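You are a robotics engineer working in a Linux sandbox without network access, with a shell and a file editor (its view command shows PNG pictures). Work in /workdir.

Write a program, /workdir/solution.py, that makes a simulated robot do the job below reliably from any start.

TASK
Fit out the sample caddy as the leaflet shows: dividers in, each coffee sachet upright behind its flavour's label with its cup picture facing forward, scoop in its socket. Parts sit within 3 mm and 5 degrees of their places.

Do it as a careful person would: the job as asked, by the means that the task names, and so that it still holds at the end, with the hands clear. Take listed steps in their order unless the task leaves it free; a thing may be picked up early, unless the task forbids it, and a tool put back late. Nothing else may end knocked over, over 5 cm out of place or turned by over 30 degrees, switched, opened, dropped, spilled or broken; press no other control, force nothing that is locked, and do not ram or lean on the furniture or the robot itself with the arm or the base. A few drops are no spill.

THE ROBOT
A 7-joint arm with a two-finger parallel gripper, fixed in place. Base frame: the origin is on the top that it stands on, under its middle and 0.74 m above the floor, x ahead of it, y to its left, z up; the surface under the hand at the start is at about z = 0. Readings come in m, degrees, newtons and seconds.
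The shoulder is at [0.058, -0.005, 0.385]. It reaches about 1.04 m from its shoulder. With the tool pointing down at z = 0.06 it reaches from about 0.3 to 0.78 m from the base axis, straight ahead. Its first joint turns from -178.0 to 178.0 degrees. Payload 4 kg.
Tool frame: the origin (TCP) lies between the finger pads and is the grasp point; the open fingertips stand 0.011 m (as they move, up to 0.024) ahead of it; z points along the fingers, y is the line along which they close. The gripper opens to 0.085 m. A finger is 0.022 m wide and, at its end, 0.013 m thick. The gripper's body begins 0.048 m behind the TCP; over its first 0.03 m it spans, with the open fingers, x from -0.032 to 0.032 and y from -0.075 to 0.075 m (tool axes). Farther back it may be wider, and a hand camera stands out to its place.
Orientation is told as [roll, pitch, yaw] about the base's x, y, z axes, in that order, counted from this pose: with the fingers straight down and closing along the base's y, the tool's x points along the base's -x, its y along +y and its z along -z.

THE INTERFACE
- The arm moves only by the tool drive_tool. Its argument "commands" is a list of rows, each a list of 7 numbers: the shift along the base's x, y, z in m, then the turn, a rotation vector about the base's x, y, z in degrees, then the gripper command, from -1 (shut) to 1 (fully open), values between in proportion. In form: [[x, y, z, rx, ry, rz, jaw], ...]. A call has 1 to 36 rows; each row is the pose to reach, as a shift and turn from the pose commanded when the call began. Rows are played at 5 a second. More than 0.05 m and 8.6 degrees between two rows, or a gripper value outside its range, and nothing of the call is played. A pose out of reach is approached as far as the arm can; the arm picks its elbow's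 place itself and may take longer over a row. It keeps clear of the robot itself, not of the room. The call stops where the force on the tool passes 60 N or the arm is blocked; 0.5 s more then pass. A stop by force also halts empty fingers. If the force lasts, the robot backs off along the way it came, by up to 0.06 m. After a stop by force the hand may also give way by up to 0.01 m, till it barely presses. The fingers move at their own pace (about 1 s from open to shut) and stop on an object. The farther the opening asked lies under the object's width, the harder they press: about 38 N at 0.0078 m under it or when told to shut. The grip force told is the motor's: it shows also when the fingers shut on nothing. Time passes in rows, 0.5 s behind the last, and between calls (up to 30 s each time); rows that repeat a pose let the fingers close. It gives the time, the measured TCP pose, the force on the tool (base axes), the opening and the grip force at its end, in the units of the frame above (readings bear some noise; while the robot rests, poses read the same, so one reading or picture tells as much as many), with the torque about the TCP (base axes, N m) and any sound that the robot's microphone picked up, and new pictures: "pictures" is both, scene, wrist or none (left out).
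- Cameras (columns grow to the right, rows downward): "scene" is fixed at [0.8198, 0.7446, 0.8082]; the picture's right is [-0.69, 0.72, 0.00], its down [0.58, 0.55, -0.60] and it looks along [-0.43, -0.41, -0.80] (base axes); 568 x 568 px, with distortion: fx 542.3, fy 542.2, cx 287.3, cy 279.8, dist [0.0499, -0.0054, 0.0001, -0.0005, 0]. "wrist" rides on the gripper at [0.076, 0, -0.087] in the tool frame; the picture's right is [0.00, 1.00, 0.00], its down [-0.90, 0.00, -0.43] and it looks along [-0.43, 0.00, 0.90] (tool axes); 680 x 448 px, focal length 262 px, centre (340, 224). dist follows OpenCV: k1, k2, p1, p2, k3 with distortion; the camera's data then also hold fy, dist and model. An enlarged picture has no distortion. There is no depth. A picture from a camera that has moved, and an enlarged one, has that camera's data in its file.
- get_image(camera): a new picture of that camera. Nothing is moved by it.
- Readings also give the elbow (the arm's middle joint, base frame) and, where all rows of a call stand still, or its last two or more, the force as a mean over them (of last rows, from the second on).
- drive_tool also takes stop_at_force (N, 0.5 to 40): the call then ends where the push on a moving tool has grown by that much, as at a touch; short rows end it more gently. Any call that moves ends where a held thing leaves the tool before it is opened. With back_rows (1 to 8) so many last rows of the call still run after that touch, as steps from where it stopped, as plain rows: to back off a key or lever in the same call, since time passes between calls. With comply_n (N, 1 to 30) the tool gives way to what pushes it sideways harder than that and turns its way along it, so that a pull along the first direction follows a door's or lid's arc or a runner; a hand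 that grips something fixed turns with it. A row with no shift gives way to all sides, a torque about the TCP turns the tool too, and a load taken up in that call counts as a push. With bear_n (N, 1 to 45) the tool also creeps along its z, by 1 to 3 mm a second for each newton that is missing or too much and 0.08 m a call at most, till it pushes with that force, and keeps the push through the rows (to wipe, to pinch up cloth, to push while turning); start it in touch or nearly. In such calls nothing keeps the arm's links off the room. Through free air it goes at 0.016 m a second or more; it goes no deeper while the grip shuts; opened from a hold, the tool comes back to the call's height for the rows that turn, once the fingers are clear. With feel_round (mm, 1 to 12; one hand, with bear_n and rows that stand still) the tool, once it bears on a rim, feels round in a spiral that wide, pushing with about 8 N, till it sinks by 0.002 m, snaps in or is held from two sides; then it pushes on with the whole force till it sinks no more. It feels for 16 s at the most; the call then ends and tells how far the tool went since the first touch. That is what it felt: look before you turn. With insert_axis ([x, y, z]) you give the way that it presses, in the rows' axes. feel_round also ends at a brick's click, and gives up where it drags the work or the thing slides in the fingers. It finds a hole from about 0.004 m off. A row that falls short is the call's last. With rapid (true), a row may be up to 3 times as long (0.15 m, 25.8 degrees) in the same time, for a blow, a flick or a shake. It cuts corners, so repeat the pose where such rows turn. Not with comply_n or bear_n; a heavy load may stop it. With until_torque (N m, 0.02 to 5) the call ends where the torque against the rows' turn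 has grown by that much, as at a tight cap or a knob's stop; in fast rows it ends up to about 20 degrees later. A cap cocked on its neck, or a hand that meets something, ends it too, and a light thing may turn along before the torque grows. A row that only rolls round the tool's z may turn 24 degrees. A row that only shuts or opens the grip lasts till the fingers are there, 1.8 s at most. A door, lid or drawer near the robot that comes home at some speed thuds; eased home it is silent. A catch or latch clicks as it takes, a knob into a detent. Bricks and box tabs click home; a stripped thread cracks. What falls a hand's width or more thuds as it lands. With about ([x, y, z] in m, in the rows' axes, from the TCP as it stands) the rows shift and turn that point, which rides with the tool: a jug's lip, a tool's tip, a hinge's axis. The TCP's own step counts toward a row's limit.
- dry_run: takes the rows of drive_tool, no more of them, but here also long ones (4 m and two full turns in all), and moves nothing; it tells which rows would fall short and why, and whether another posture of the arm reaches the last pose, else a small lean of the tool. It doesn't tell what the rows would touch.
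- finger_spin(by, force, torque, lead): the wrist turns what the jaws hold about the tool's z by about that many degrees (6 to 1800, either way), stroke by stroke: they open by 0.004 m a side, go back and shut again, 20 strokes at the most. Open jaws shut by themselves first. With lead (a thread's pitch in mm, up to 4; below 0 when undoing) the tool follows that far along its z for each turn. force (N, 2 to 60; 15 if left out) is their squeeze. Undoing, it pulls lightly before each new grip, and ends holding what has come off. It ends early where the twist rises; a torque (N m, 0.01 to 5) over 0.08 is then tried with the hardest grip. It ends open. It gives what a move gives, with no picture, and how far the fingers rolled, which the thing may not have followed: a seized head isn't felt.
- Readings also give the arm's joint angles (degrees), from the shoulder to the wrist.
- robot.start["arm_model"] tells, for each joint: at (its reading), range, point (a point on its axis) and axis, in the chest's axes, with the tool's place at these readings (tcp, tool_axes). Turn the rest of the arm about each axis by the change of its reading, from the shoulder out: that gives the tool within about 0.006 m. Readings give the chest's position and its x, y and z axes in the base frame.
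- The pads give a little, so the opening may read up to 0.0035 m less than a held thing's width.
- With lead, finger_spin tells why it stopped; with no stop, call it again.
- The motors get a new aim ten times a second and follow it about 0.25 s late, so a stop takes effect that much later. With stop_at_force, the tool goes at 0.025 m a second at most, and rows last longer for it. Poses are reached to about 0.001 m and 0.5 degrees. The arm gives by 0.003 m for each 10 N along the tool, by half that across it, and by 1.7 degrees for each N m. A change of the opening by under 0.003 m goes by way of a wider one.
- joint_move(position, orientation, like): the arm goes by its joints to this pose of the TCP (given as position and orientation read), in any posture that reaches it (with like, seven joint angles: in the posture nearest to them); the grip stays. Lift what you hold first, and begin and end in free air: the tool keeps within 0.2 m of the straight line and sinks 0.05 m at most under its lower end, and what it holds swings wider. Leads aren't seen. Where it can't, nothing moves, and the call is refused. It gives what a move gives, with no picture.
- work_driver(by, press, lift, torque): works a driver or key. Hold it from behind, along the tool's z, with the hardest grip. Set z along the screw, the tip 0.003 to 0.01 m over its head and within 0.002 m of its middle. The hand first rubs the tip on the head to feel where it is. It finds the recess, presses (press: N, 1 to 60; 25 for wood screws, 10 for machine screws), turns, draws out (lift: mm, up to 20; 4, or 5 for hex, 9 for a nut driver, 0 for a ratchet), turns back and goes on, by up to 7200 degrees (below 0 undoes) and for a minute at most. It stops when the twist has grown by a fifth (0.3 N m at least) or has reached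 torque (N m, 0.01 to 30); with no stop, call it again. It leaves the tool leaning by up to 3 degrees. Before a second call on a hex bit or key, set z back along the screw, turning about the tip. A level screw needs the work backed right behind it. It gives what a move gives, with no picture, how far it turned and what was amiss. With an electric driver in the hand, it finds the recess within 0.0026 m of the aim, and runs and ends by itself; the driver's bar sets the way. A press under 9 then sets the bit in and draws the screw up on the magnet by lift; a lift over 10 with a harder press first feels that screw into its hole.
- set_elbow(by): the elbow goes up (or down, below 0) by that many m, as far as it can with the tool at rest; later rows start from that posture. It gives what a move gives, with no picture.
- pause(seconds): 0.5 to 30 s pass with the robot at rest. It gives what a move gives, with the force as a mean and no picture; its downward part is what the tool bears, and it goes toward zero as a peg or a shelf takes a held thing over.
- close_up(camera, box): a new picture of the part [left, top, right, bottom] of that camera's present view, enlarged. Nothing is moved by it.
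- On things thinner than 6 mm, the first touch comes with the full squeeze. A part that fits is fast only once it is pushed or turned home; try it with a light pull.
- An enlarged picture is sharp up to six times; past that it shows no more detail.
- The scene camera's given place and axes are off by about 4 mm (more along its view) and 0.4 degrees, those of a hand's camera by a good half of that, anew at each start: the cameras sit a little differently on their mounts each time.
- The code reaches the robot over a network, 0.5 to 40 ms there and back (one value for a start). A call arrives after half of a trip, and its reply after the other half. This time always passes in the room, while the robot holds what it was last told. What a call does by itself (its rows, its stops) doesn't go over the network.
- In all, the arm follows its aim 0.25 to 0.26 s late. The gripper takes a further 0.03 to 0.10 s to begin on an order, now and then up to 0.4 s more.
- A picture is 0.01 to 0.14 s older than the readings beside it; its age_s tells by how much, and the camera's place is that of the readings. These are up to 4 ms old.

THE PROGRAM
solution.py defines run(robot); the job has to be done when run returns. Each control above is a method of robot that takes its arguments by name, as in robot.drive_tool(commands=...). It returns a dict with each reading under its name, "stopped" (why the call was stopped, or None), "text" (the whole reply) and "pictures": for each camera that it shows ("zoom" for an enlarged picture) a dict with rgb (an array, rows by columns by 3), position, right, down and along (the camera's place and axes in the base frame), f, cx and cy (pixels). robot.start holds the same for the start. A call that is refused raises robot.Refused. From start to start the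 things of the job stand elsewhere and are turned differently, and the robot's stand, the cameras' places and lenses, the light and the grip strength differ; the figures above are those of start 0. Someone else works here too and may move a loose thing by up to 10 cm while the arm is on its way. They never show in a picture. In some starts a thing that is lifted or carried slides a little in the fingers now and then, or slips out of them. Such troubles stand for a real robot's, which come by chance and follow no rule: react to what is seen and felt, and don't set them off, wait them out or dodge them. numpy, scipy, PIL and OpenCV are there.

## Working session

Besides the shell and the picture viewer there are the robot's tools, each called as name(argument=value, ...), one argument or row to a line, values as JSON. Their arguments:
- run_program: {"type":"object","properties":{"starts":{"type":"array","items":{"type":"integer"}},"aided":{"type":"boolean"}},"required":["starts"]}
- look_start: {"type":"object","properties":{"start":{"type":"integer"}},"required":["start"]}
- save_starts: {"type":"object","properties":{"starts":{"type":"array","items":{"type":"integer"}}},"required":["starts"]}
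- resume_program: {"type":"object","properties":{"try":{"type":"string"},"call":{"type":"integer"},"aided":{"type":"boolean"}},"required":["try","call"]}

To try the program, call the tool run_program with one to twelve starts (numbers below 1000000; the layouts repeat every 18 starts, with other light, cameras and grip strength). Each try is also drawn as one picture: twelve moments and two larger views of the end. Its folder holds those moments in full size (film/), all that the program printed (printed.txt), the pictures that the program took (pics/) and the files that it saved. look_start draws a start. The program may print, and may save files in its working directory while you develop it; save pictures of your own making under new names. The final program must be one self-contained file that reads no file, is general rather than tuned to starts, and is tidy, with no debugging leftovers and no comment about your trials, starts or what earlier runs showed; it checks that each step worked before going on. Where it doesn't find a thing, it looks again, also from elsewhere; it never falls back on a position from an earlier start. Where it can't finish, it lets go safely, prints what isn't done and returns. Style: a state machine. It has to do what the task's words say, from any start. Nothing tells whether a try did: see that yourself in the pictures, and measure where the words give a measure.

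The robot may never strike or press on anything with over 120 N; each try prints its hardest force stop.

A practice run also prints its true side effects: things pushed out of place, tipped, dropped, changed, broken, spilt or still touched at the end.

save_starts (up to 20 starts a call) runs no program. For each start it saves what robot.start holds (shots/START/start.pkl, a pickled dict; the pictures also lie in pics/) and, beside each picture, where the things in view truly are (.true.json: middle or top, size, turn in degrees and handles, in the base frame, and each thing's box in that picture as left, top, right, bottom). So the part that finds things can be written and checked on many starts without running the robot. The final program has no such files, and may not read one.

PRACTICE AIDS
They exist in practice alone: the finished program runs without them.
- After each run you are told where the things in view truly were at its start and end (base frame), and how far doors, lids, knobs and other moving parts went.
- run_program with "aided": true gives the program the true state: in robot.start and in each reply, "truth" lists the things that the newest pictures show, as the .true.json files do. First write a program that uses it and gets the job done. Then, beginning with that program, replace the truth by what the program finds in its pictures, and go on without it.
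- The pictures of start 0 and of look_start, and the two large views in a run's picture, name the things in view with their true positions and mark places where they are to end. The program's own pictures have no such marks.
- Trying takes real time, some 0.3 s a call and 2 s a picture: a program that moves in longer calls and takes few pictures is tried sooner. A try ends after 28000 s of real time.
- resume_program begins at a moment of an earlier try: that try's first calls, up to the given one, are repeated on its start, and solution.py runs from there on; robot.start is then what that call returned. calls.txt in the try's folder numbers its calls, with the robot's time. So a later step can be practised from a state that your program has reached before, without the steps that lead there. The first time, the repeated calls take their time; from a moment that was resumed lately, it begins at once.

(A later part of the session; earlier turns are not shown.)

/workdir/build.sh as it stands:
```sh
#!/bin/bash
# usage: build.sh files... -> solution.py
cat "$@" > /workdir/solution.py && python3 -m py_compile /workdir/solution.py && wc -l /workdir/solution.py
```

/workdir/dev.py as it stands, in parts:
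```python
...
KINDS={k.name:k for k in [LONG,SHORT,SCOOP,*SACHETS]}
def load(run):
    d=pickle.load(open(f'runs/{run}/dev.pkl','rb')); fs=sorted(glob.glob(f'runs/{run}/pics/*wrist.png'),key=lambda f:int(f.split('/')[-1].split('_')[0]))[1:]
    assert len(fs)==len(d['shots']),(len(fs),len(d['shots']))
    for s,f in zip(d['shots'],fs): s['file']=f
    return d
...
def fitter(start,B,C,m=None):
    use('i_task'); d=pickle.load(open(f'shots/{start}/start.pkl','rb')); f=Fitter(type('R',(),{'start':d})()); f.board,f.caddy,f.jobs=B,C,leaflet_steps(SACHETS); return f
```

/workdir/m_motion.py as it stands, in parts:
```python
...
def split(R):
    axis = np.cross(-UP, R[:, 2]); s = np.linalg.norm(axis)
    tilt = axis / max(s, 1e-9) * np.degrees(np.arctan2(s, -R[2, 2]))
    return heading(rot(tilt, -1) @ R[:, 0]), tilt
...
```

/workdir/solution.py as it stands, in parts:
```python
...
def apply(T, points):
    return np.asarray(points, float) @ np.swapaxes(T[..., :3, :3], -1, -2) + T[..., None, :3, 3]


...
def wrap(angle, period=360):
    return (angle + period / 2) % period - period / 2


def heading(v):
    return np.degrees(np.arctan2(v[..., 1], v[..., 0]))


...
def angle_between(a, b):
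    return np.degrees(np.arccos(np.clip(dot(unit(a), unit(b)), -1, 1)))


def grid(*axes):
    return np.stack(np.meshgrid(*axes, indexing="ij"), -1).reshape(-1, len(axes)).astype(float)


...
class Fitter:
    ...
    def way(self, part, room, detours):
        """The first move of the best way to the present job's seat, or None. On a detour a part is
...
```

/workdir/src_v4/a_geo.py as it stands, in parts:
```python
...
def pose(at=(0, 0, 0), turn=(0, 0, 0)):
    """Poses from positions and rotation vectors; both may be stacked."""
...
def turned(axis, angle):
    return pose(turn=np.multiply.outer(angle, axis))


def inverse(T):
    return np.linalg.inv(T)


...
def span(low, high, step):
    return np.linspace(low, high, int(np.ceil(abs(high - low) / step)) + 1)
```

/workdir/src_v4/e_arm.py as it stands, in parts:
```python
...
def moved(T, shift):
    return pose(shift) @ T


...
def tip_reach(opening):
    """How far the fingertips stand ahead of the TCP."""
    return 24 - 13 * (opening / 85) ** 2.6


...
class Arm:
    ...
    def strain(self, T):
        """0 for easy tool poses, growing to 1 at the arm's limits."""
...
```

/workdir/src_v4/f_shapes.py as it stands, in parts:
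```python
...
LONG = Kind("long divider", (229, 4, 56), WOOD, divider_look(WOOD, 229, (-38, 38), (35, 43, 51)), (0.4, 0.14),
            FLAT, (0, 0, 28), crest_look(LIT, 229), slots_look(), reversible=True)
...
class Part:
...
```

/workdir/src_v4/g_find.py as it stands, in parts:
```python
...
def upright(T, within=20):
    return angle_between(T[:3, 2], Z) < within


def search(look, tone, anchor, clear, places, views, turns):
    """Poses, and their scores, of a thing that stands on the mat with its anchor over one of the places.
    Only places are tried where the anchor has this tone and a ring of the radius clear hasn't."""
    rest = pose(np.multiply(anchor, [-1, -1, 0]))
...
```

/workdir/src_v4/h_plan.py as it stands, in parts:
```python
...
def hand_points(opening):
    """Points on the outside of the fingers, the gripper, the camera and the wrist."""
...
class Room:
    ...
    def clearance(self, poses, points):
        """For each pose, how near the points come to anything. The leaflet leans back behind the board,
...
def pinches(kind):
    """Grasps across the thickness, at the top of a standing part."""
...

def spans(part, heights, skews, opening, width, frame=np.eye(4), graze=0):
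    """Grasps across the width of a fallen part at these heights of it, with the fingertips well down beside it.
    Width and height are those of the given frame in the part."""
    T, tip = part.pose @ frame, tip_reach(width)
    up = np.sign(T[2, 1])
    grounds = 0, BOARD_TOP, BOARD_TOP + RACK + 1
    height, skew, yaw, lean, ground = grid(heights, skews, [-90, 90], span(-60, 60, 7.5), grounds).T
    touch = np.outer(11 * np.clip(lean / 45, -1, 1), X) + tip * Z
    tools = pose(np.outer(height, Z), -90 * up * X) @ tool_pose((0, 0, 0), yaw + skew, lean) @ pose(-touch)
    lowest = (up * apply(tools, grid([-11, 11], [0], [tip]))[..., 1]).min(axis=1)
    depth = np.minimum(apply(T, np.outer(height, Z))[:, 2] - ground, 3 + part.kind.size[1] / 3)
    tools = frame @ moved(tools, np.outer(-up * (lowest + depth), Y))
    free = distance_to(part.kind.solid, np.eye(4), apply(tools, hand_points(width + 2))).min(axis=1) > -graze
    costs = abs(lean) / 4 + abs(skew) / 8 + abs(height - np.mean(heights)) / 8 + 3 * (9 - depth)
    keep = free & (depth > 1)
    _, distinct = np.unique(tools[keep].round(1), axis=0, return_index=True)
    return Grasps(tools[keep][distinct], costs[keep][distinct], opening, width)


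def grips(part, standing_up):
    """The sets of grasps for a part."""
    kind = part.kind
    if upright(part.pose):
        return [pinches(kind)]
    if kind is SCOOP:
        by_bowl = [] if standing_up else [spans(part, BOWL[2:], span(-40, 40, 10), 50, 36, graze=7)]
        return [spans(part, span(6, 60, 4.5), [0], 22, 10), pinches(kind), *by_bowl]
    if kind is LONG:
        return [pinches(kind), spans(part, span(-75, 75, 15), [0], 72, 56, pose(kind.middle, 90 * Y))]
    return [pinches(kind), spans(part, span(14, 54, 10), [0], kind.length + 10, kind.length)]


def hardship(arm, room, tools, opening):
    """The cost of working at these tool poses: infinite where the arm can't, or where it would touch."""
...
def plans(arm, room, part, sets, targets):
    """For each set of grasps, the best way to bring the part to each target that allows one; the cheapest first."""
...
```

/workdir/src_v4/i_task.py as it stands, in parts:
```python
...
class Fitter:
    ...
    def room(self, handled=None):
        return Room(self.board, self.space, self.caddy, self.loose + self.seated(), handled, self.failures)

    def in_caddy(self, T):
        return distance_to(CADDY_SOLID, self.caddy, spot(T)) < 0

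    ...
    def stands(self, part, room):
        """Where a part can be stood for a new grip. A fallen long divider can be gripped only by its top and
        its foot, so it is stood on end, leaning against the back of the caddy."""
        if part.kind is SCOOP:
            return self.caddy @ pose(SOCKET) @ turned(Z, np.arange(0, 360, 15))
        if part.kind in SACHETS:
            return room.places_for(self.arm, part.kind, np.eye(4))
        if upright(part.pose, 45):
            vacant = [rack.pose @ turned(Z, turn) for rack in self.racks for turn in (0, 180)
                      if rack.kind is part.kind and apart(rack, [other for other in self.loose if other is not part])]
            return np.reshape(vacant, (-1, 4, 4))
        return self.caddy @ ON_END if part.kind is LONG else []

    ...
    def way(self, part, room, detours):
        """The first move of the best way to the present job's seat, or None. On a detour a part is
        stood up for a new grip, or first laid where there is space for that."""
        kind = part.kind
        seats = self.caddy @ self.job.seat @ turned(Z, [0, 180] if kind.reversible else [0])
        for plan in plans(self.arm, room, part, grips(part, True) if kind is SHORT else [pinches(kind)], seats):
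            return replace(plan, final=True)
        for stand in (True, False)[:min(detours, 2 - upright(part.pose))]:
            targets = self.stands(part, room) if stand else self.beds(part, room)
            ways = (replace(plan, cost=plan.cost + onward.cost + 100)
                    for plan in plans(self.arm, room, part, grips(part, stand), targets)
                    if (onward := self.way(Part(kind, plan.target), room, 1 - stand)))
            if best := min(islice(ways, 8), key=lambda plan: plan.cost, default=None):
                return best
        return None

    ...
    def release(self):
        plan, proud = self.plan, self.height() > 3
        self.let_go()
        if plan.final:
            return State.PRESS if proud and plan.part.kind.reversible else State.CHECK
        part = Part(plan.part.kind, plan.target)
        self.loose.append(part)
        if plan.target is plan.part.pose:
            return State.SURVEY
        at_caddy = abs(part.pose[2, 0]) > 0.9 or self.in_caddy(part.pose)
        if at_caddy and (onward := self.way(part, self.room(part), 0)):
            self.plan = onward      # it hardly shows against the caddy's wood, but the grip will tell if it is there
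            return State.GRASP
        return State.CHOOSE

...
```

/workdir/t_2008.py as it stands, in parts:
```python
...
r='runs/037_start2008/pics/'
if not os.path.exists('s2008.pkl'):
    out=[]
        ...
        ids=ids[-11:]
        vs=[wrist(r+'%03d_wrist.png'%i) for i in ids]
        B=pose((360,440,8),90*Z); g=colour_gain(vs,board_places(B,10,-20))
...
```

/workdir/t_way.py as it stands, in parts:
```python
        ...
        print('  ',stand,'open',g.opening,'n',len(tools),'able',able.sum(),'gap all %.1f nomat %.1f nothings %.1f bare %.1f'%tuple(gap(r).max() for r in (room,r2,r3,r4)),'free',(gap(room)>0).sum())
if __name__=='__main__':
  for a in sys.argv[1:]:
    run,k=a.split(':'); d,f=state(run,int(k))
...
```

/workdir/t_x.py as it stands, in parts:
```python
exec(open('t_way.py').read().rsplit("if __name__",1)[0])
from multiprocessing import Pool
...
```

View /workdir/pics/chk_2009.png

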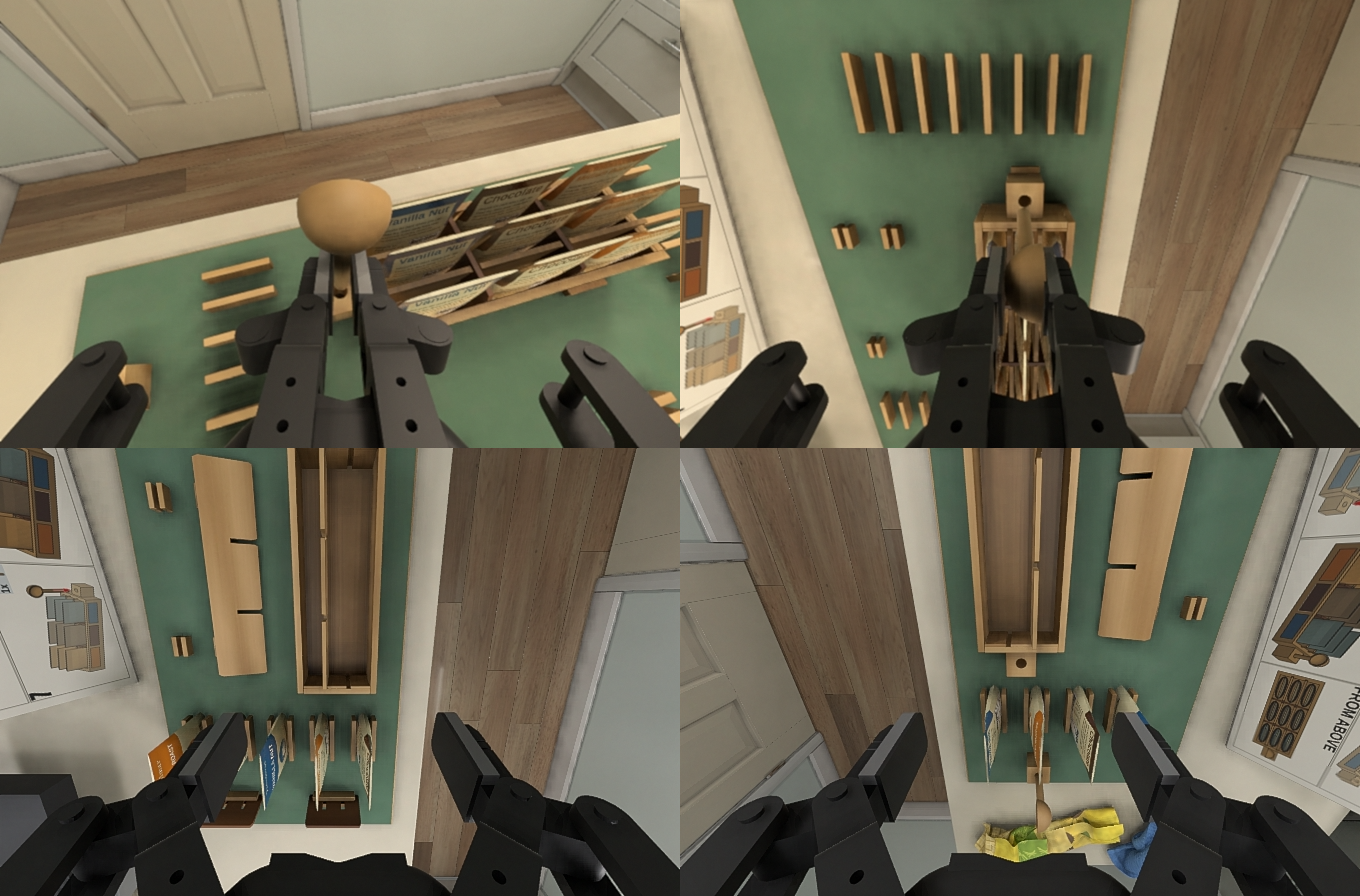

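```bash
cd /workdir && python3 - <<'EOF'
p='src/h_plan.py'; s=open(p).read()
def rep(a,b):
    global s
    assert s.count(a)==1,(a,s.count(a)); s=s.replace(a,b)
rep('''def spans(part, heights, skews, opening, width, frame=np.eye(4), graze=0):
    """Grasps across the width of a fallen part at these heights of it, with the fingertips well down beside it.
    Width and height are those of the given frame in the part."""
    T, tip = part.pose @ frame, tip_reach(width)
    up = np.sign(T[2, 1])
''','''def spans(part, heights, skews, opening, width, frame=np.eye(4), graze=0, ease=0):
    """Grasps across the width of a fallen part at these heights of it, with the fingertips well down beside it.
    Width and height are those of the given frame in the part. Where it slopes across its width,
    the hand stays nearer to upright by up to the angle ease."""
    slope = np.degrees(np.arctan((part.pose @ frame)[2, 0] / ((part.pose @ frame)[2, 1] or 1e-9)))
    ease = np.clip(-slope, -ease, ease)
    frame, dip = frame @ turned(Z, ease), width / 2 * np.sin(np.radians(abs(ease)))
    T, tip = part.pose @ frame, tip_reach(width)
    up = np.sign(T[2, 1])
''')
rep('''ground, 3 + part.kind.size[1] / 3)''','''ground, 3 + part.kind.size[1] / 3 + dip)''')
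rep('''/ 8 + 3 * (9 - depth)
    keep = free & (depth > 1)''','''/ 8 + 3 * (9 - depth) + 12 * dip
    keep = free & (depth > 1 + dip)''')
open(p,'w').write(s)
EOF
cat > t_2008b.py <<'EOF'
exec(open('t_way.py').read().split("if __name__=='__main__':\n  for a")[0])
for B,C,loose,sp in pickle.load(open('s2008.pkl','rb')):
    f=fitter(10,B,C); f.jobs[0].done=True; f.loose=[Part(KINDS[n],T) for n,T in loose]; f.space=sp; f.fresh=True; f.job=f.jobs[1]
    p=[p for p in f.loose if p.kind is LONG][0]; room=f.room(p)
    for op in (66,72):
      for ease in (0,6,9,12,15,20):
        g=spans(p,span(-75,75,15),[0],op,56,pose(LONG.middle,90*Y),ease=ease); tools=p.pose@g.tools
        def gap(r): return np.min([r.clearance(tools@pose(-b*Z),hand_points(op)) for b in (0,18)],axis=0)
        r2=copy(room); r2.space=None; r3=copy(room); r3.things=[]
        w=plans(f.arm,room,p,[g],f.stands(p,room))
        print(op,ease,len(tools),'gap %.1f nomat %.1f nothings %.1f'%tuple(gap(r).max() for r in (room,r2,r3)),'free',(gap(room)>0).sum(),w and (round(w[0].cost),(inverse(B)@p.pose@w[0].grasp)[:3,2:].T.round(2).tolist()))
EOF
time timeout 200 python3 t_2008b.py
```

```text
66 0 362 gap -2.7 nomat -2.7 nothings -1.0 free 0 []
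66 6 362 gap -2.7 nomat -2.7 nothings -1.0 free 0 []
66 9 362 gap -1.0 nomat -0.8 nothings -1.0 free 0 []
66 12 322 gap 1.0 nomat 1.2 nothings 1.0 free 89 []
66 15 376 gap 3.0 nomat 3.1 nothings 3.0 free 82 []
66 20 648 gap 5.3 nomat 5.8 nothings 5.3 free 216 (146, [[-0.38, 0.0, -0.93], [17.07, 41.18, 22.33]])
72 0 362 gap -1.0 nomat -0.2 nothings -1.0 free 0 []
72 6 362 gap -2.4 nomat -2.4 nothings -1.0 free 0 []
72 9 362 gap -3.0 nomat -3.0 nothings -1.0 free 0 []
72 12 322 gap -1.3 nomat -1.3 nothings 1.0 free 0 []
72 15 376 gap 0.4 nomat 0.4 nothings 3.3 free 27 []
72 20 648 gap 2.8 nomat 2.8 nothings 7.9 free 295 (188, [[-0.38, 0.0, -0.93], [17.07, 41.18, 22.33]])
66 0 362 gap -2.0 nomat -2.0 nothings -1.0 free 0 []
66 6 362 gap -2.6 nomat -2.6 nothings -1.0 free 0 []
66 9 362 gap -1.9 nomat -1.9 nothings -1.0 free 0 []
66 12 322 gap -0.0 nomat -0.0 nothings 1.0 free 0 []
66 15 304 gap 1.2 nomat 1.9 nothings 1.9 free 72 []
66 20 624 gap 5.2 nomat 5.2 nothings 6.1 free 210 (150, [[-0.38, 0.0, -0.92], [17.2, 41.19, 22.32]])
72 0 362 gap -1.1 nomat -1.1 nothings -1.0 free 0 []
72 6 362 gap -1.5 nomat -1.5 nothings -1.0 free 0 []
72 9 362 gap -3.0 nomat -3.0 nothings -1.0 free 0 []
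72 12 322 gap -2.3 nomat -2.3 nothings 0.2 free 0 []
72 15 304 gap -0.7 nomat -0.7 nothings 2.6 free 0 []
72 20 624 gap 2.2 nomat 2.2 nothings 7.8 free 295 (212, [[-0.38, 0.0, -0.92], [17.2, 41.2, 21.12]])
real	0m13.375s
user	0m15.798s
sys	0m0.451s
```

```bash
cd /workdir && python3 - <<'EOF'
p='src/h_plan.py'; s=open(p).read()
def rep(a,b):
    global s
    assert s.count(a)==1,(a,s.count(a)); s=s.replace(a,b)
rep('''def spans(part, heights, skews, opening, width, frame=np.eye(4), graze=0, ease=0):
    """Grasps across the width of a fallen part at these heights of it, with the fingertips well down beside it.
    Width and height are those of the given frame in the part. Where it slopes across its width,
    the hand stays nearer to upright by up to the angle ease."""
    slope = np.degrees(np.arctan((part.pose @ frame)[2, 0] / ((part.pose @ frame)[2, 1] or 1e-9)))
    ease = np.clip(-slope, -ease, ease)
    frame, dip = frame @ turned(Z, ease), width / 2 * np.sin(np.radians(abs(ease)))
''','''def spans(part, heights, skews, opening, width, frame=np.eye(4), graze=0, askew=0):
    """Grasps across the width of a fallen part at these heights of it, with the fingertips well down beside it.
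    Width and height are those of the given frame in the part; the fingers close at the angle askew to its face."""
    frame, dip = frame @ turned(Z, askew), width / 2 * np.sin(np.radians(abs(askew)))
''')
rep('''        return [pinches(kind), spans(part, span(-75, 75, 15), [0], 72, 56, pose(kind.middle, 90 * Y))]
''','''        frame, heights = pose(kind.middle, 90 * Y), span(-75, 75, 15)
        slope = wrap(heading((part.pose @ frame)[2]) - 90, 180)     # across its width, where it lies on a cleat
        level = [spans(part, heights, [0], 66, 56, frame, askew=slope)] if 5 < abs(slope) < 28 else []
        return [pinches(kind), spans(part, heights, [0], 72, 56, frame), *level]
''')
open(p,'w').write(s)
EOF
timeout 100 python3 t_2008.py | grep -v "^ *\[" ; cat > t_2008c.py <<'EOF'
exec(open('t_way.py').read().split("if __name__=='__main__':\n  for a")[0])
for B,C,loose,sp in pickle.load(open('s2008.pkl','rb')):
    f=fitter(10,B,C); f.jobs[0].done=True; f.loose=[Part(KINDS[n],T) for n,T in loose]; f.space=sp; f.fresh=True; f.job=f.jobs[1]
    p=[p for p in f.loose if p.kind is LONG][0]; w=f.way(p,f.room(p),2)
    print((inverse(B)@p.pose@w.grasp).round(2)[:3]); print((inverse(C)@w.target@w.grasp).round(2)[:3]); print('tips',apply(inverse(B)@p.pose@w.grasp,grid([-11,11],[-27,27],[tip_reach(54)])).round(1).tolist())
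EOF
python3 t_2008c.py; cp solution.py solution_v4.py; ./build.sh src/[a-i]_*.py; awk 'length>120' solution.py; diff solution_v4.py solution.py
```

```text
long divider [-0. 41. 12.] axis [ 0.   -0.95 -0.32] base [292. 440.  29.]
   True open 24 n 62 able 0 gap all -99.0 nomat -99.0 nothings -99.0 bare -99.0 free 0
   True open 72 n 362 able 258 gap all -1.0 nomat -0.2 nothings -1.0 bare 1.7 free 0
   True open 66 n 648 able 203 gap all 5.3 nomat 5.8 nothings 5.3 bare 6.4 free 110
   False open 24 n 62 able 0 gap all -99.0 nomat -99.0 nothings -99.0 bare -99.0 free 0
   False open 72 n 362 able 258 gap all -1.0 nomat -0.2 nothings -1.0 bare 1.7 free 0
   False open 66 n 648 able 203 gap all 5.3 nomat 5.8 nothings 5.3 bare 6.4 free 110
way None
long divider [-0. 41. 13.] axis [ 0.   -0.94 -0.35] base [293. 440.  30.]
   True open 24 n 62 able 0 gap all -99.0 nomat -99.0 nothings -99.0 bare -99.0 free 0
   True open 72 n 362 able 256 gap all -1.1 nomat -1.1 nothings -1.0 bare 1.6 free 0
   True open 66 n 624 able 203 gap all 5.4 nomat 5.4 nothings 6.3 bare 6.3 free 110
   False open 24 n 62 able 0 gap all -99.0 nomat -99.0 nothings -99.0 bare -99.0 free 0
   False open 72 n 362 able 256 gap all -1.1 nomat -1.1 nothings -1.0 bare 1.6 free 0
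   False open 66 n 624 able 203 gap all 5.4 nomat 5.4 nothings 6.3 bare 6.3 free 110
way None
1641 /workdir/solution.py
1050c1050
< def spans(part, heights, skews, opening, width, frame=np.eye(4), graze=0):
---
> def spans(part, heights, skews, opening, width, frame=np.eye(4), graze=0, askew=0):
1052c1052,1053
<     Width and height are those of the given frame in the part."""
---
>     Width and height are those of the given frame in the part; the fingers close at the angle askew to its face."""
>     frame, dip = frame @ turned(Z, askew), width / 2 * np.sin(np.radians(abs(askew)))
1060c1061
<     depth = np.minimum(apply(T, np.outer(height, Z))[:, 2] - ground, 3 + part.kind.size[1] / 3)
---
>     depth = np.minimum(apply(T, np.outer(height, Z))[:, 2] - ground, 3 + part.kind.size[1] / 3 + dip)
1063,1064c1064,1065
<     costs = abs(lean) / 4 + abs(skew) / 8 + abs(height - np.mean(heights)) / 8 + 3 * (9 - depth)
<     keep = free & (depth > 1)
---
>     costs = abs(lean) / 4 + abs(skew) / 8 + abs(height - np.mean(heights)) / 8 + 3 * (9 - depth) + 12 * dip
>     keep = free & (depth > 1 + dip)
1078c1079,1082
<         return [pinches(kind), spans(part, span(-75, 75, 15), [0], 72, 56, pose(kind.middle, 90 * Y))]
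---
>         frame, heights = pose(kind.middle, 90 * Y), span(-75, 75, 15)
>         slope = wrap(heading((part.pose @ frame)[2]) - 90, 180)     # across its width, where it lies on a cleat
>         level = [spans(part, heights, [0], 66, 56, frame, askew=slope)] if 5 < abs(slope) < 28 else []
>         return [pinches(kind), spans(part, heights, [0], 72, 56, frame), *level]
Traceback (most recent call last):
  File "/workdir/t_2008c.py", line 5, in <module>
    print((inverse(B)@p.pose@w.grasp).round(2)[:3]); print((inverse(C)@w.target@w.grasp).round(2)[:3]); print('tips',apply(inverse(B)@p.pose@w.grasp,grid([-11,11],[-27,27],[tip_reach(54)])).round(1).tolist())
                             ^^^^^^^
AttributeError: 'NoneType' object has no attribute 'grasp'
```

```bash
cd /workdir && cat > t_2008d.py <<'EOF'
exec(open('t_way.py').read().split("if __name__=='__main__':\n  for a")[0])
for B,C,loose,sp in pickle.load(open('s2008.pkl','rb'))[:1]:
    f=fitter(10,B,C); f.jobs[0].done=True; f.loose=[Part(KINDS[n],T) for n,T in loose]; f.space=sp; f.fresh=True; f.job=f.jobs[1]
    p=[p for p in f.loose if p.kind is LONG][0]; room=f.room(p); arm=f.arm
    g=grips(p,True)[2]; c=hardship(arm,room,p.pose@g.tools,66); tools=g.tools[np.isfinite(c)]
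    print('leans',np.unique((inverse(B)@p.pose@tools)[:,0,2].round(2)))
    for T in f.stands(p,room):
        w=plans(arm,room,p,[g],T[None]); o=f.way(Part(LONG,T),room,0); puts=T@tools
        st=np.max([arm.strain(X_) for X_ in (puts,moved(puts,70*Z),puts@pose(-35*Z))],axis=0); able=(st<1)&(puts[:,2,2]<-0.25)
        gap=room.clearance(puts[able],hand_points(66)).max() if able.any() else None
        print((inverse(C)@T)[:3,2:].T.round(1).tolist(),'xup',T[2,0].round(),'plan',w and round(w[0].cost),'down',(puts[:,2,2]<-0.25).sum(),'minstrain',st[puts[:,2,2]<-0.25].min().round(2) if (puts[:,2,2]<-0.25).any() else None,'gap',gap,'onward',o and round(o.cost))
EOF
python3 t_2008d.py
```

```text
leans [-0.38 -0.26 -0.13  0.    0.13  0.26  0.39]
[[-1.0, -0.0, 0.0], [8.0, 41.0, 114.1]] xup 1.0 plan 147 down 30 minstrain 0.47 gap 33.623138028926796 onward None
[[1.0, -0.0, 0.0], [-48.0, 41.0, 114.1]] xup -1.0 plan 231 down 34 minstrain 0.94 gap 25.265810311203335 onward None
[[1.0, -0.0, 0.0], [-48.0, 41.0, 114.1]] xup 1.0 plan [] down 14 minstrain 1.76 gap None onward None
[[-1.0, 0.0, 0.0], [8.0, 41.0, 114.1]] xup -1.0 plan [] down 24 minstrain 4.95 gap None onward None
[[-1.0, -0.0, 0.0], [48.0, 41.0, 114.1]] xup 1.0 plan 146 down 30 minstrain 0.46 gap 33.62341272749891 onward None
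[[1.0, -0.0, 0.0], [-8.0, 41.0, 114.1]] xup -1.0 plan 230 down 34 minstrain 0.93 gap 25.266085009775455 onward None
[[1.0, -0.0, 0.0], [-8.0, 41.0, 114.1]] xup 1.0 plan [] down 14 minstrain 1.99 gap None onward None
[[-1.0, 0.0, 0.0], [48.0, 41.0, 114.1]] xup -1.0 plan [] down 24 minstrain 5.74 gap None onward None
```

```bash
cd /workdir && grep -n "def fitter" -A10 t_surv.py; cat > t_2008e.py <<'EOF'
exec(open('t_way.py').read().split("if __name__=='__main__':\n  for a")[0])
for B,C,loose,sp in pickle.load(open('s2008.pkl','rb'))[:1]:
    f=fitter(10,B,C); f.jobs[0].done=True; f.loose=[Part(KINDS[n],T) for n,T in loose]; f.space=sp; f.fresh=True; f.job=f.jobs[1]
    p=[p for p in f.loose if p.kind is LONG][0]; room=f.room(p); arm=f.arm; g=pinches(LONG); print(arm.shoulder,arm.swivel,arm.joints,f.job.kind.name)
    def rep(name,T,op):
        t=T@g.tools; st=np.max([arm.strain(X_) for X_ in (t,moved(t,70*Z),t@pose(-35*Z))],axis=0); able=(st<1)&(t[:,2,2]<-0.25)
        print(name,'able',able.sum(),'minstrain',st[t[:,2,2]<-0.25].min().round(2),'gap',room.clearance(t[able],hand_points(op)).max().round(1) if able.any() else None,'ok',np.flatnonzero(np.isfinite(hardship(arm,room,t,op))))
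    for i,T in enumerate(f.stands(p,room)): rep(i,T,24)
    for a in (0,180): rep('seat',C@f.job.seat@turned(Z,a),14)
EOF
python3 t_2008e.py
```

```text
[ 60.   -0.1 384.6] -0.46547907526724713 [ -6.7  32.9 -45.1  79.4  23.3  77.  141.1] long divider
0 able 13 minstrain 0.74 gap 36.9 ok [29 30 31]
1 able 0 minstrain 2.69 gap None ok []
2 able 0 minstrain 2.69 gap None ok []
3 able 13 minstrain 0.74 gap 36.9 ok [ 0 60 61]
4 able 13 minstrain 0.78 gap 36.9 ok [29 30 31 32 33 34 35 36]
5 able 0 minstrain 3.8 gap None ok []
6 able 0 minstrain 3.8 gap None ok []
7 able 13 minstrain 0.78 gap 36.9 ok [ 0  1  2  3  4  5 60 61]
seat able 41 minstrain 0.0 gap 4.0 ok [ 6  7  8  9 10 11 12 13 14 15 16 17 18 19 20 21 22 23 24 37 38 39 40 41 42 43 44 45 46 47 48 49 50 51 52 53 54 55]
seat able 41 minstrain 0.0 gap 4.0 ok [ 6  7  8  9 10 11 12 13 14 15 16 17 18 19 20 21 22 23 24 37 38 39 40 41 42 43 44 45 46 47 48 49 50 51 52 53 54 55]
```

```bash
cd /workdir && python3 - <<'EOF'
def rep(a,b):
    global s
    assert s.count(a)==1,(a,s.count(a)); s=s.replace(a,b)
p='src/g_find.py'; s=open(p).read()
rep('''    return angle_between(T[:3, 2], Z) < within
''','''    return angle_between(T[:3, 2], Z) < within


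def on_end(T):
    return abs(T[2, 0]) > 0.9
''')
open(p,'w').write(s)
p='src/i_task.py'; s=open(p).read()
rep('''its foot, so it is stood on end, leaning against the back of the caddy."""''','''its foot, so it is stood on end, leaning against the back of the caddy; from there it may go to a rack."""''')
rep('''        if upright(part.pose, 45):
''','''        if upright(part.pose, 45) or on_end(part.pose):
''')
rep('''room, 1 - stand)))''','''room, int(not upright(plan.target)))))''')
rep('''        at_caddy = abs(part.pose[2, 0]) > 0.9 or self.in_caddy(part.pose)
        if at_caddy and (onward := self.way(part, self.room(part), 0)):
''','''        at_caddy = on_end(part.pose) or self.in_caddy(part.pose)
        if at_caddy and (onward := self.way(part, self.room(part), int(on_end(part.pose)))):
''')
open(p,'w').write(s)
EOF
cat > t_2008c.py <<'EOF'
exec(open('t_way.py').read().split("if __name__=='__main__':\n  for a")[0])
for B,C,loose,sp in pickle.load(open('s2008.pkl','rb')):
  for sw in (-0.46,0,0.4):
    f=fitter(10,B,C); f.jobs[0].done=True; f.loose=[Part(KINDS[n],T) for n,T in loose]; f.space=sp; f.fresh=True; f.job=f.jobs[1]; f.arm.swivel=sw
    f.racks=[Part(LONG,B@pose((0,y,0))) for y in (65,115)]
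    p=[p for p in f.loose if p.kind is LONG][0]; print('swivel',sw); t=time.time()
    for i in range(4):
        w=f.way(p,f.room(p),2 if i==0 else 1)
        if not w: print('  none'); break
        print('  cost',round(w.cost),'open',w.opening,'from',(inverse(B)@p.pose@w.grasp)[:3,2:].T.round(2).tolist(),'to',(inverse(B)@w.target@w.grasp)[:3,2:].T.round(2).tolist(),w.final,'%.1fs'%(time.time()-t))
        if w.final: break
        f.loose.remove(p); p=Part(LONG,w.target); f.loose.append(p)
EOF
python3 t_2008c.py; ./build.sh src/[a-i]_*.py; awk 'length>120' solution.py
```

```text
swivel -0.46
  cost 469 open 66 from [[-0.38, 0.0, -0.93], [17.07, 41.18, 22.33]] to [[-0.3, -0.84, -0.46], [18.95, -26.04, 132.3]] False 0.8s
  cost 224 open 24 from [[0.74, 0.06, -0.67], [-14.89, -35.35, 123.4]] to [[-0.67, 0.0, -0.74], [9.37, 115.0, 58.4]] False 1.0s
  cost 3 open 24 from [[0.0, 0.0, -1.0], [0.0, 115.0, 62.0]] to [[0.0, 0.0, -1.0], [-4.49, -88.55, 68.0]] True 1.0s
swivel 0
  cost 399 open 66 from [[-0.38, 0.0, -0.93], [17.07, 41.18, 22.33]] to [[-0.3, -0.84, -0.46], [18.95, -26.04, 132.3]] False 1.0s
  cost 176 open 24 from [[0.81, 0.05, -0.59], [-15.82, -35.25, 122.26]] to [[-0.59, 0.0, -0.81], [8.23, 115.0, 59.33]] False 1.3s
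  cost 3 open 24 from [[0.0, 0.0, -1.0], [0.0, 115.0, 62.0]] to [[0.0, 0.0, -1.0], [-4.49, -88.55, 68.0]] True 1.3s
swivel 0.4
  cost 401 open 66 from [[-0.38, 0.0, -0.93], [17.07, 41.18, 22.33]] to [[-0.3, -0.84, -0.46], [18.95, -26.04, 132.3]] False 1.0s
  cost 177 open 24 from [[0.81, 0.05, -0.59], [-15.82, -35.25, 122.26]] to [[-0.59, 0.0, -0.81], [8.23, 115.0, 59.33]] False 1.3s
  cost 3 open 24 from [[0.0, 0.0, -1.0], [0.0, 115.0, 62.0]] to [[0.0, 0.0, -1.0], [-4.49, -88.55, 68.0]] True 1.3s
swivel -0.46
  cost 473 open 66 from [[-0.38, -0.0, -0.92], [17.2, 41.24, 22.32]] to [[-0.32, -0.83, -0.46], [18.78, -26.64, 132.21]] False 0.7s
  cost 224 open 24 from [[0.74, 0.06, -0.67], [-14.94, -34.96, 123.4]] to [[-0.67, 0.0, -0.74], [9.37, 115.0, 58.4]] False 0.9s
  cost 3 open 24 from [[0.0, 0.0, -1.0], [0.0, 115.0, 62.0]] to [[0.0, 0.0, -1.0], [-4.48, -88.15, 68.0]] True 0.9s
swivel 0
  cost 403 open 66 from [[-0.38, -0.0, -0.92], [17.2, 41.24, 22.32]] to [[-0.32, -0.83, -0.46], [18.78, -26.64, 132.21]] False 0.8s
  cost 176 open 24 from [[0.81, 0.05, -0.59], [-15.86, -34.86, 122.26]] to [[-0.59, 0.0, -0.81], [8.23, 115.0, 59.33]] False 1.1s
  cost 3 open 24 from [[0.0, 0.0, -1.0], [0.0, 115.0, 62.0]] to [[0.0, 0.0, -1.0], [-4.48, -88.15, 68.0]] True 1.1s
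swivel 0.4
  cost 404 open 66 from [[-0.38, -0.0, -0.92], [17.2, 41.24, 22.32]] to [[-0.32, -0.83, -0.46], [18.78, -26.64, 132.21]] False 0.9s
  cost 177 open 24 from [[0.81, 0.05, -0.59], [-15.86, -34.86, 122.26]] to [[-0.59, 0.0, -0.81], [8.23, 115.0, 59.33]] False 1.1s
  cost 3 open 24 from [[0.0, 0.0, -1.0], [0.0, 115.0, 62.0]] to [[0.0, 0.0, -1.0], [-4.48, -88.15, 68.0]] True 1.2s
1645 /workdir/solution.py
```

run_program(
  starts=[2008,2012,2013,2014],
)

```text
start 2008: the program ran to its end; ended at 580 s after 354 calls; force stops 0; side effects: none; picture: runs/038_start2008/film.png
truly, at the start (base frame, m): long divider middle [0.295, 0.44, 0.036], turned 90.0 degrees; long divider middle [0.245, 0.44, 0.036], turned 90.0 degrees; short divider middle [0.43, 0.135, 0.036], turned -180.0 degrees; short divider middle [0.29, 0.135, 0.036], turned -180.0 degrees; medium roast sachet middle [0.25, 0.235, 0.058], turned 90.0 degrees; medium roast sachet middle [0.415, 0.655, 0.058], turned 90.0 degrees; medium roast sachet middle [0.415, 0.235, 0.058], turned -90.0 degrees; chocolate sachet middle [0.47, 0.235, 0.058], turned 90.0 degrees; chocolate sachet middle [0.36, 0.655, 0.058], turned -90.0 degrees; chocolate sachet middle [0.305, 0.235, 0.058], turned 90.0 degrees; vanilla nut sachet middle [0.36, 0.235, 0.058], turned 90.0 degrees; vanilla nut sachet middle [0.305, 0.655, 0.058], turned 90.0 degrees; vanilla nut sachet middle [0.47, 0.655, 0.058], turned 90.0 degrees; coffee scoop middle [0.407, 0.75, 0.063], turned 90.0 degrees; sample caddy middle [0.435, 0.451, 0.034], turned 90.0 degrees; caddy board middle [0.36, 0.44, 0.019], turned 90.0 degrees
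truly, at the end (base frame, m): long divider middle [0.422, 0.436, 0.042], turned 90.0 degrees; long divider middle [0.448, 0.436, 0.042], turned 90.0 degrees; short divider middle [0.435, 0.474, 0.042], turned 178.0 degrees; short divider middle [0.435, 0.398, 0.042], turned -180.0 degrees; medium roast sachet middle [0.436, 0.359, 0.064], turned 90.0 degrees; medium roast sachet middle [0.461, 0.361, 0.064], turned 90.0 degrees; medium roast sachet middle [0.409, 0.359, 0.064], turned 90.0 degrees; chocolate sachet middle [0.41, 0.435, 0.064], turned 90.0 degrees; chocolate sachet middle [0.461, 0.435, 0.064], turned 90.0 degrees; chocolate sachet middle [0.435, 0.435, 0.064], turned 90.0 degrees; vanilla nut sachet middle [0.435, 0.51, 0.064], turned 90.0 degrees; vanilla nut sachet middle [0.408, 0.512, 0.064], turned 90.0 degrees; vanilla nut sachet middle [0.462, 0.511, 0.064], turned 91.0 degrees; coffee scoop middle [0.432, 0.572, 0.069], turned 91.0 degrees; sample caddy middle [0.435, 0.452, 0.034], turned 90.0 degrees; caddy board middle [0.36, 0.44, 0.019], turned 90.0 degrees

start 2012: the program ran to its end; ended at 591 s after 359 calls; force stops 0; side effects: none; picture: runs/038_start2012/film.png
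truly, at the start (base frame, m): long divider middle [0.295, 0.44, 0.036], turned 90.0 degrees; long divider middle [0.245, 0.44, 0.036], turned 90.0 degrees; short divider middle [0.43, 0.135, 0.036], turned -180.0 degrees; short divider middle [0.29, 0.135, 0.036], turned -180.0 degrees; medium roast sachet middle [0.25, 0.235, 0.058], turned 90.0 degrees; medium roast sachet middle [0.415, 0.655, 0.058], turned 90.0 degrees; medium roast sachet middle [0.415, 0.235, 0.058], turned -90.0 degrees; chocolate sachet middle [0.47, 0.235, 0.058], turned 90.0 degrees; chocolate sachet middle [0.36, 0.655, 0.058], turned -90.0 degrees; chocolate sachet middle [0.305, 0.235, 0.058], turned 90.0 degrees; vanilla nut sachet middle [0.36, 0.235, 0.058], turned 90.0 degrees; vanilla nut sachet middle [0.305, 0.655, 0.058], turned 90.0 degrees; vanilla nut sachet middle [0.47, 0.655, 0.058], turned 90.0 degrees; coffee scoop middle [0.407, 0.75, 0.063], turned 90.0 degrees; caddy leaflet middle [0.035, 0.569, 0.133], turned 79.0 degrees; caddy board middle [0.36, 0.44, 0.019], turned 90.0 degrees
truly, at the end (base frame, m): long divider middle [0.422, 0.436, 0.042], turned 90.0 degrees; long divider middle [0.448, 0.436, 0.042], turned 90.0 degrees; short divider middle [0.435, 0.474, 0.042], turned 180.0 degrees; short divider middle [0.435, 0.398, 0.042], turned 180.0 degrees; medium roast sachet middle [0.436, 0.359, 0.064], turned 90.0 degrees; medium roast sachet middle [0.462, 0.359, 0.064], turned 90.0 degrees; medium roast sachet middle [0.41, 0.36, 0.064], turned 90.0 degrees; chocolate sachet middle [0.409, 0.437, 0.064], turned 90.0 degrees; chocolate sachet middle [0.462, 0.436, 0.064], turned 90.0 degrees; chocolate sachet middle [0.437, 0.435, 0.064], turned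 90.0 degrees; vanilla nut sachet middle [0.435, 0.512, 0.064], turned 90.0 degrees; vanilla nut sachet middle [0.411, 0.513, 0.064], turned 90.0 degrees; vanilla nut sachet middle [0.462, 0.511, 0.064], turned 90.0 degrees; coffee scoop middle [0.432, 0.573, 0.069], turned 91.0 degrees; sample caddy middle [0.435, 0.451, 0.034], turned 90.0 degrees; caddy board middle [0.36, 0.44, 0.019], turned 90.0 degrees

start 2013: the program ran to its end; ended at 531 s after 308 calls; force stops 0; side effects: none; picture: runs/038_start2013/film.png
truly, at the start (base frame, m): long divider middle [0.295, 0.44, 0.036], turned 90.0 degrees; long divider middle [0.245, 0.44, 0.036], turned 90.0 degrees; short divider middle [0.43, 0.135, 0.036], turned -180.0 degrees; short divider middle [0.29, 0.135, 0.036], turned -180.0 degrees; medium roast sachet middle [0.25, 0.235, 0.058], turned 90.0 degrees; medium roast sachet middle [0.415, 0.655, 0.058], turned 90.0 degrees; medium roast sachet middle [0.415, 0.235, 0.058], turned -90.0 degrees; chocolate sachet middle [0.47, 0.235, 0.058], turned 90.0 degrees; chocolate sachet middle [0.36, 0.655, 0.058], turned -90.0 degrees; chocolate sachet middle [0.305, 0.235, 0.058], turned 90.0 degrees; vanilla nut sachet middle [0.36, 0.235, 0.058], turned 90.0 degrees; vanilla nut sachet middle [0.305, 0.655, 0.058], turned 90.0 degrees; vanilla nut sachet middle [0.47, 0.655, 0.058], turned 90.0 degrees; coffee scoop middle [0.407, 0.75, 0.063], turned 90.0 degrees; caddy leaflet middle [0.051, 0.551, 0.133], turned 82.0 degrees; caddy board middle [0.36, 0.44, 0.019], turned 90.0 degrees
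truly, at the end (base frame, m): long divider middle [0.422, 0.436, 0.042], turned 90.0 degrees; long divider middle [0.448, 0.435, 0.042], turned 90.0 degrees; short divider middle [0.435, 0.473, 0.042], turned 179.0 degrees; short divider middle [0.435, 0.397, 0.042], turned 180.0 degrees; medium roast sachet middle [0.435, 0.36, 0.064], turned 90.0 degrees; medium roast sachet middle [0.461, 0.359, 0.064], turned 90.0 degrees; medium roast sachet middle [0.408, 0.358, 0.064], turned 90.0 degrees; chocolate sachet middle [0.409, 0.436, 0.064], turned 90.0 degrees; chocolate sachet middle [0.461, 0.435, 0.064], turned 90.0 degrees; chocolate sachet middle [0.434, 0.434, 0.064], turned 90.0 degrees; vanilla nut sachet middle [0.435, 0.512, 0.064], turned 90.0 degrees; vanilla nut sachet middle [0.408, 0.511, 0.064], turned 90.0 degrees; vanilla nut sachet middle [0.461, 0.512, 0.064], turned 90.0 degrees; coffee scoop middle [0.431, 0.573, 0.069], turned 91.0 degrees; sample caddy middle [0.435, 0.451, 0.034], turned 90.0 degrees; caddy board middle [0.36, 0.44, 0.019], turned 90.0 degrees

start 2014: the program ran to its end; ended at 938 s after 462 calls; force stops 0; side effects: none; picture: runs/038_start2014/film.png
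truly, at the start (base frame, m): long divider middle [0.295, 0.44, 0.036], turned 90.0 degrees; long divider middle [0.245, 0.44, 0.036], turned 90.0 degrees; short divider middle [0.43, 0.135, 0.036], turned -180.0 degrees; short divider middle [0.29, 0.135, 0.036], turned -180.0 degrees; medium roast sachet middle [0.25, 0.235, 0.058], turned 90.0 degrees; medium roast sachet middle [0.415, 0.655, 0.058], turned 90.0 degrees; medium roast sachet middle [0.415, 0.235, 0.058], turned -90.0 degrees; chocolate sachet middle [0.47, 0.235, 0.058], turned 90.0 degrees; chocolate sachet middle [0.36, 0.655, 0.058], turned -90.0 degrees; chocolate sachet middle [0.305, 0.235, 0.058], turned 90.0 degrees; vanilla nut sachet middle [0.36, 0.235, 0.058], turned 90.0 degrees; vanilla nut sachet middle [0.305, 0.655, 0.058], turned 90.0 degrees; vanilla nut sachet middle [0.47, 0.655, 0.058], turned 90.0 degrees; coffee scoop middle [0.407, 0.75, 0.063], turned 90.0 degrees; caddy leaflet middle [0.019, 0.544, 0.133], turned 92.0 degrees; caddy board middle [0.36, 0.44, 0.019], turned 90.0 degrees
truly, at the end (base frame, m): long divider middle [0.422, 0.435, 0.042], turned 90.0 degrees; long divider middle [0.448, 0.435, 0.042], turned 90.0 degrees; short divider middle [0.435, 0.397, 0.042], turned -179.0 degrees; short divider middle [0.434, 0.473, 0.042], turned 0.0 degrees; medium roast sachet middle [0.161, 0.271, 0.011], turned 65.0 degrees; medium roast sachet middle [0.408, 0.359, 0.064], turned 90.0 degrees; medium roast sachet middle [0.549, 0.277, 0.009], turned -107.0 degrees; chocolate sachet middle [0.409, 0.434, 0.064], turned 91.0 degrees; chocolate sachet middle [0.461, 0.435, 0.064], turned 91.0 degrees; chocolate sachet middle [0.434, 0.435, 0.064], turned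 90.0 degrees; vanilla nut sachet middle [0.433, 0.512, 0.064], turned 91.0 degrees; vanilla nut sachet middle [0.408, 0.511, 0.064], turned 90.0 degrees; vanilla nut sachet middle [0.462, 0.513, 0.064], turned 91.0 degrees; coffee scoop middle [0.43, 0.572, 0.069], turned 91.0 degrees; sample caddy middle [0.435, 0.451, 0.034], turned 90.0 degrees; caddy board middle [0.36, 0.44, 0.019], turned 90.0 degrees
Not done: medium roast sachet in the middle row.
Not done: medium roast sachet in the front row.
```

```bash
cd /workdir; for d in runs/038_start*; do echo $d $(stat -c %y $d/film | cut -c12-19); done; cd runs/038_start2014; ls pics | grep png | sed 's/_wrist.png//' | tr '\n' ' '; ls film; awk '{if($3=="s" && $4=="get_image") printf "%s@%d ",$1,$2}' calls.txt
```

```text
runs/038_start2008 06:09:49
runs/038_start2012 06:10:17
runs/038_start2013 06:08:34
runs/038_start2014 06:24:13
000_scene.png 000 001_scene.png 004 007 009 011 014 016 018 021 024 026 029 032 042 053 056 066 077 080 089 107 111 122 139 141 153 155 157 159 162 165 167 169 171 173 175 177 180 182 184 187 199 201 203 205 208 210 212 214 217 219 221 223 225 227 230 233 241 252 254 263 272 275 283 293 295 303 313 315 323 334 336 346 355 357 366 375 378 380 383 385 387 389 391 393 396 398 401 404 407 409 411 413 415 417 419 421 423 425 429 431 433 435 437 439 441 443 445 447 449 453 455 457 459 461 463 465 467 470 472 474 477 486 510 00_0s.png
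01_21s.png
02_75s.png
03_99s.png
04_141s.png
05_179s.png
06_258s.png
07_351s.png
08_504s.png
09_623s.png
10_890s.png
11_938s.png
1@0 4@4 6@6 8@8 10@11 12@14 14@16 16@18 18@20 20@28 22@32 24@35 26@55 34@68 43@84 45@86 53@100 62@116 64@119 72@133 87@156 90@163 99@183 114@206 116@208 126@225 128@229 130@231 132@234 135@237 137@239 139@241 141@242 143@244 145@246 147@248 149@250 151@257 153@261 155@265 157@297 168@316 170@318 172@320 174@321 177@324 179@326 181@328 183@329 185@331 187@333 189@334 191@336 193@343 195@347 197@351 199@385 207@399 217@416 219@419 227@433 236@449 238@452 246@465 255@480 257@482 265@497 274@512 276@515 284@529 294@545 296@548 305@568 314@584 316@587 324@600 333@616 336@619 338@621 340@623 342@625 344@628 346@633 348@634 350@636 353@649 355@653 357@656 360@691 362@693 364@694 366@696 368@698 370@700 372@702 374@704 376@711 378@715 380@718 383@752 385@756 387@758 389@760 391@762 393@764 395@765 397@767 399@775 401@779 403@782 406@817 408@820 410@822 412@824 414@828 416@832 418@834 420@836 423@847 425@851 427@854 429@889 438@905 461@936 
```

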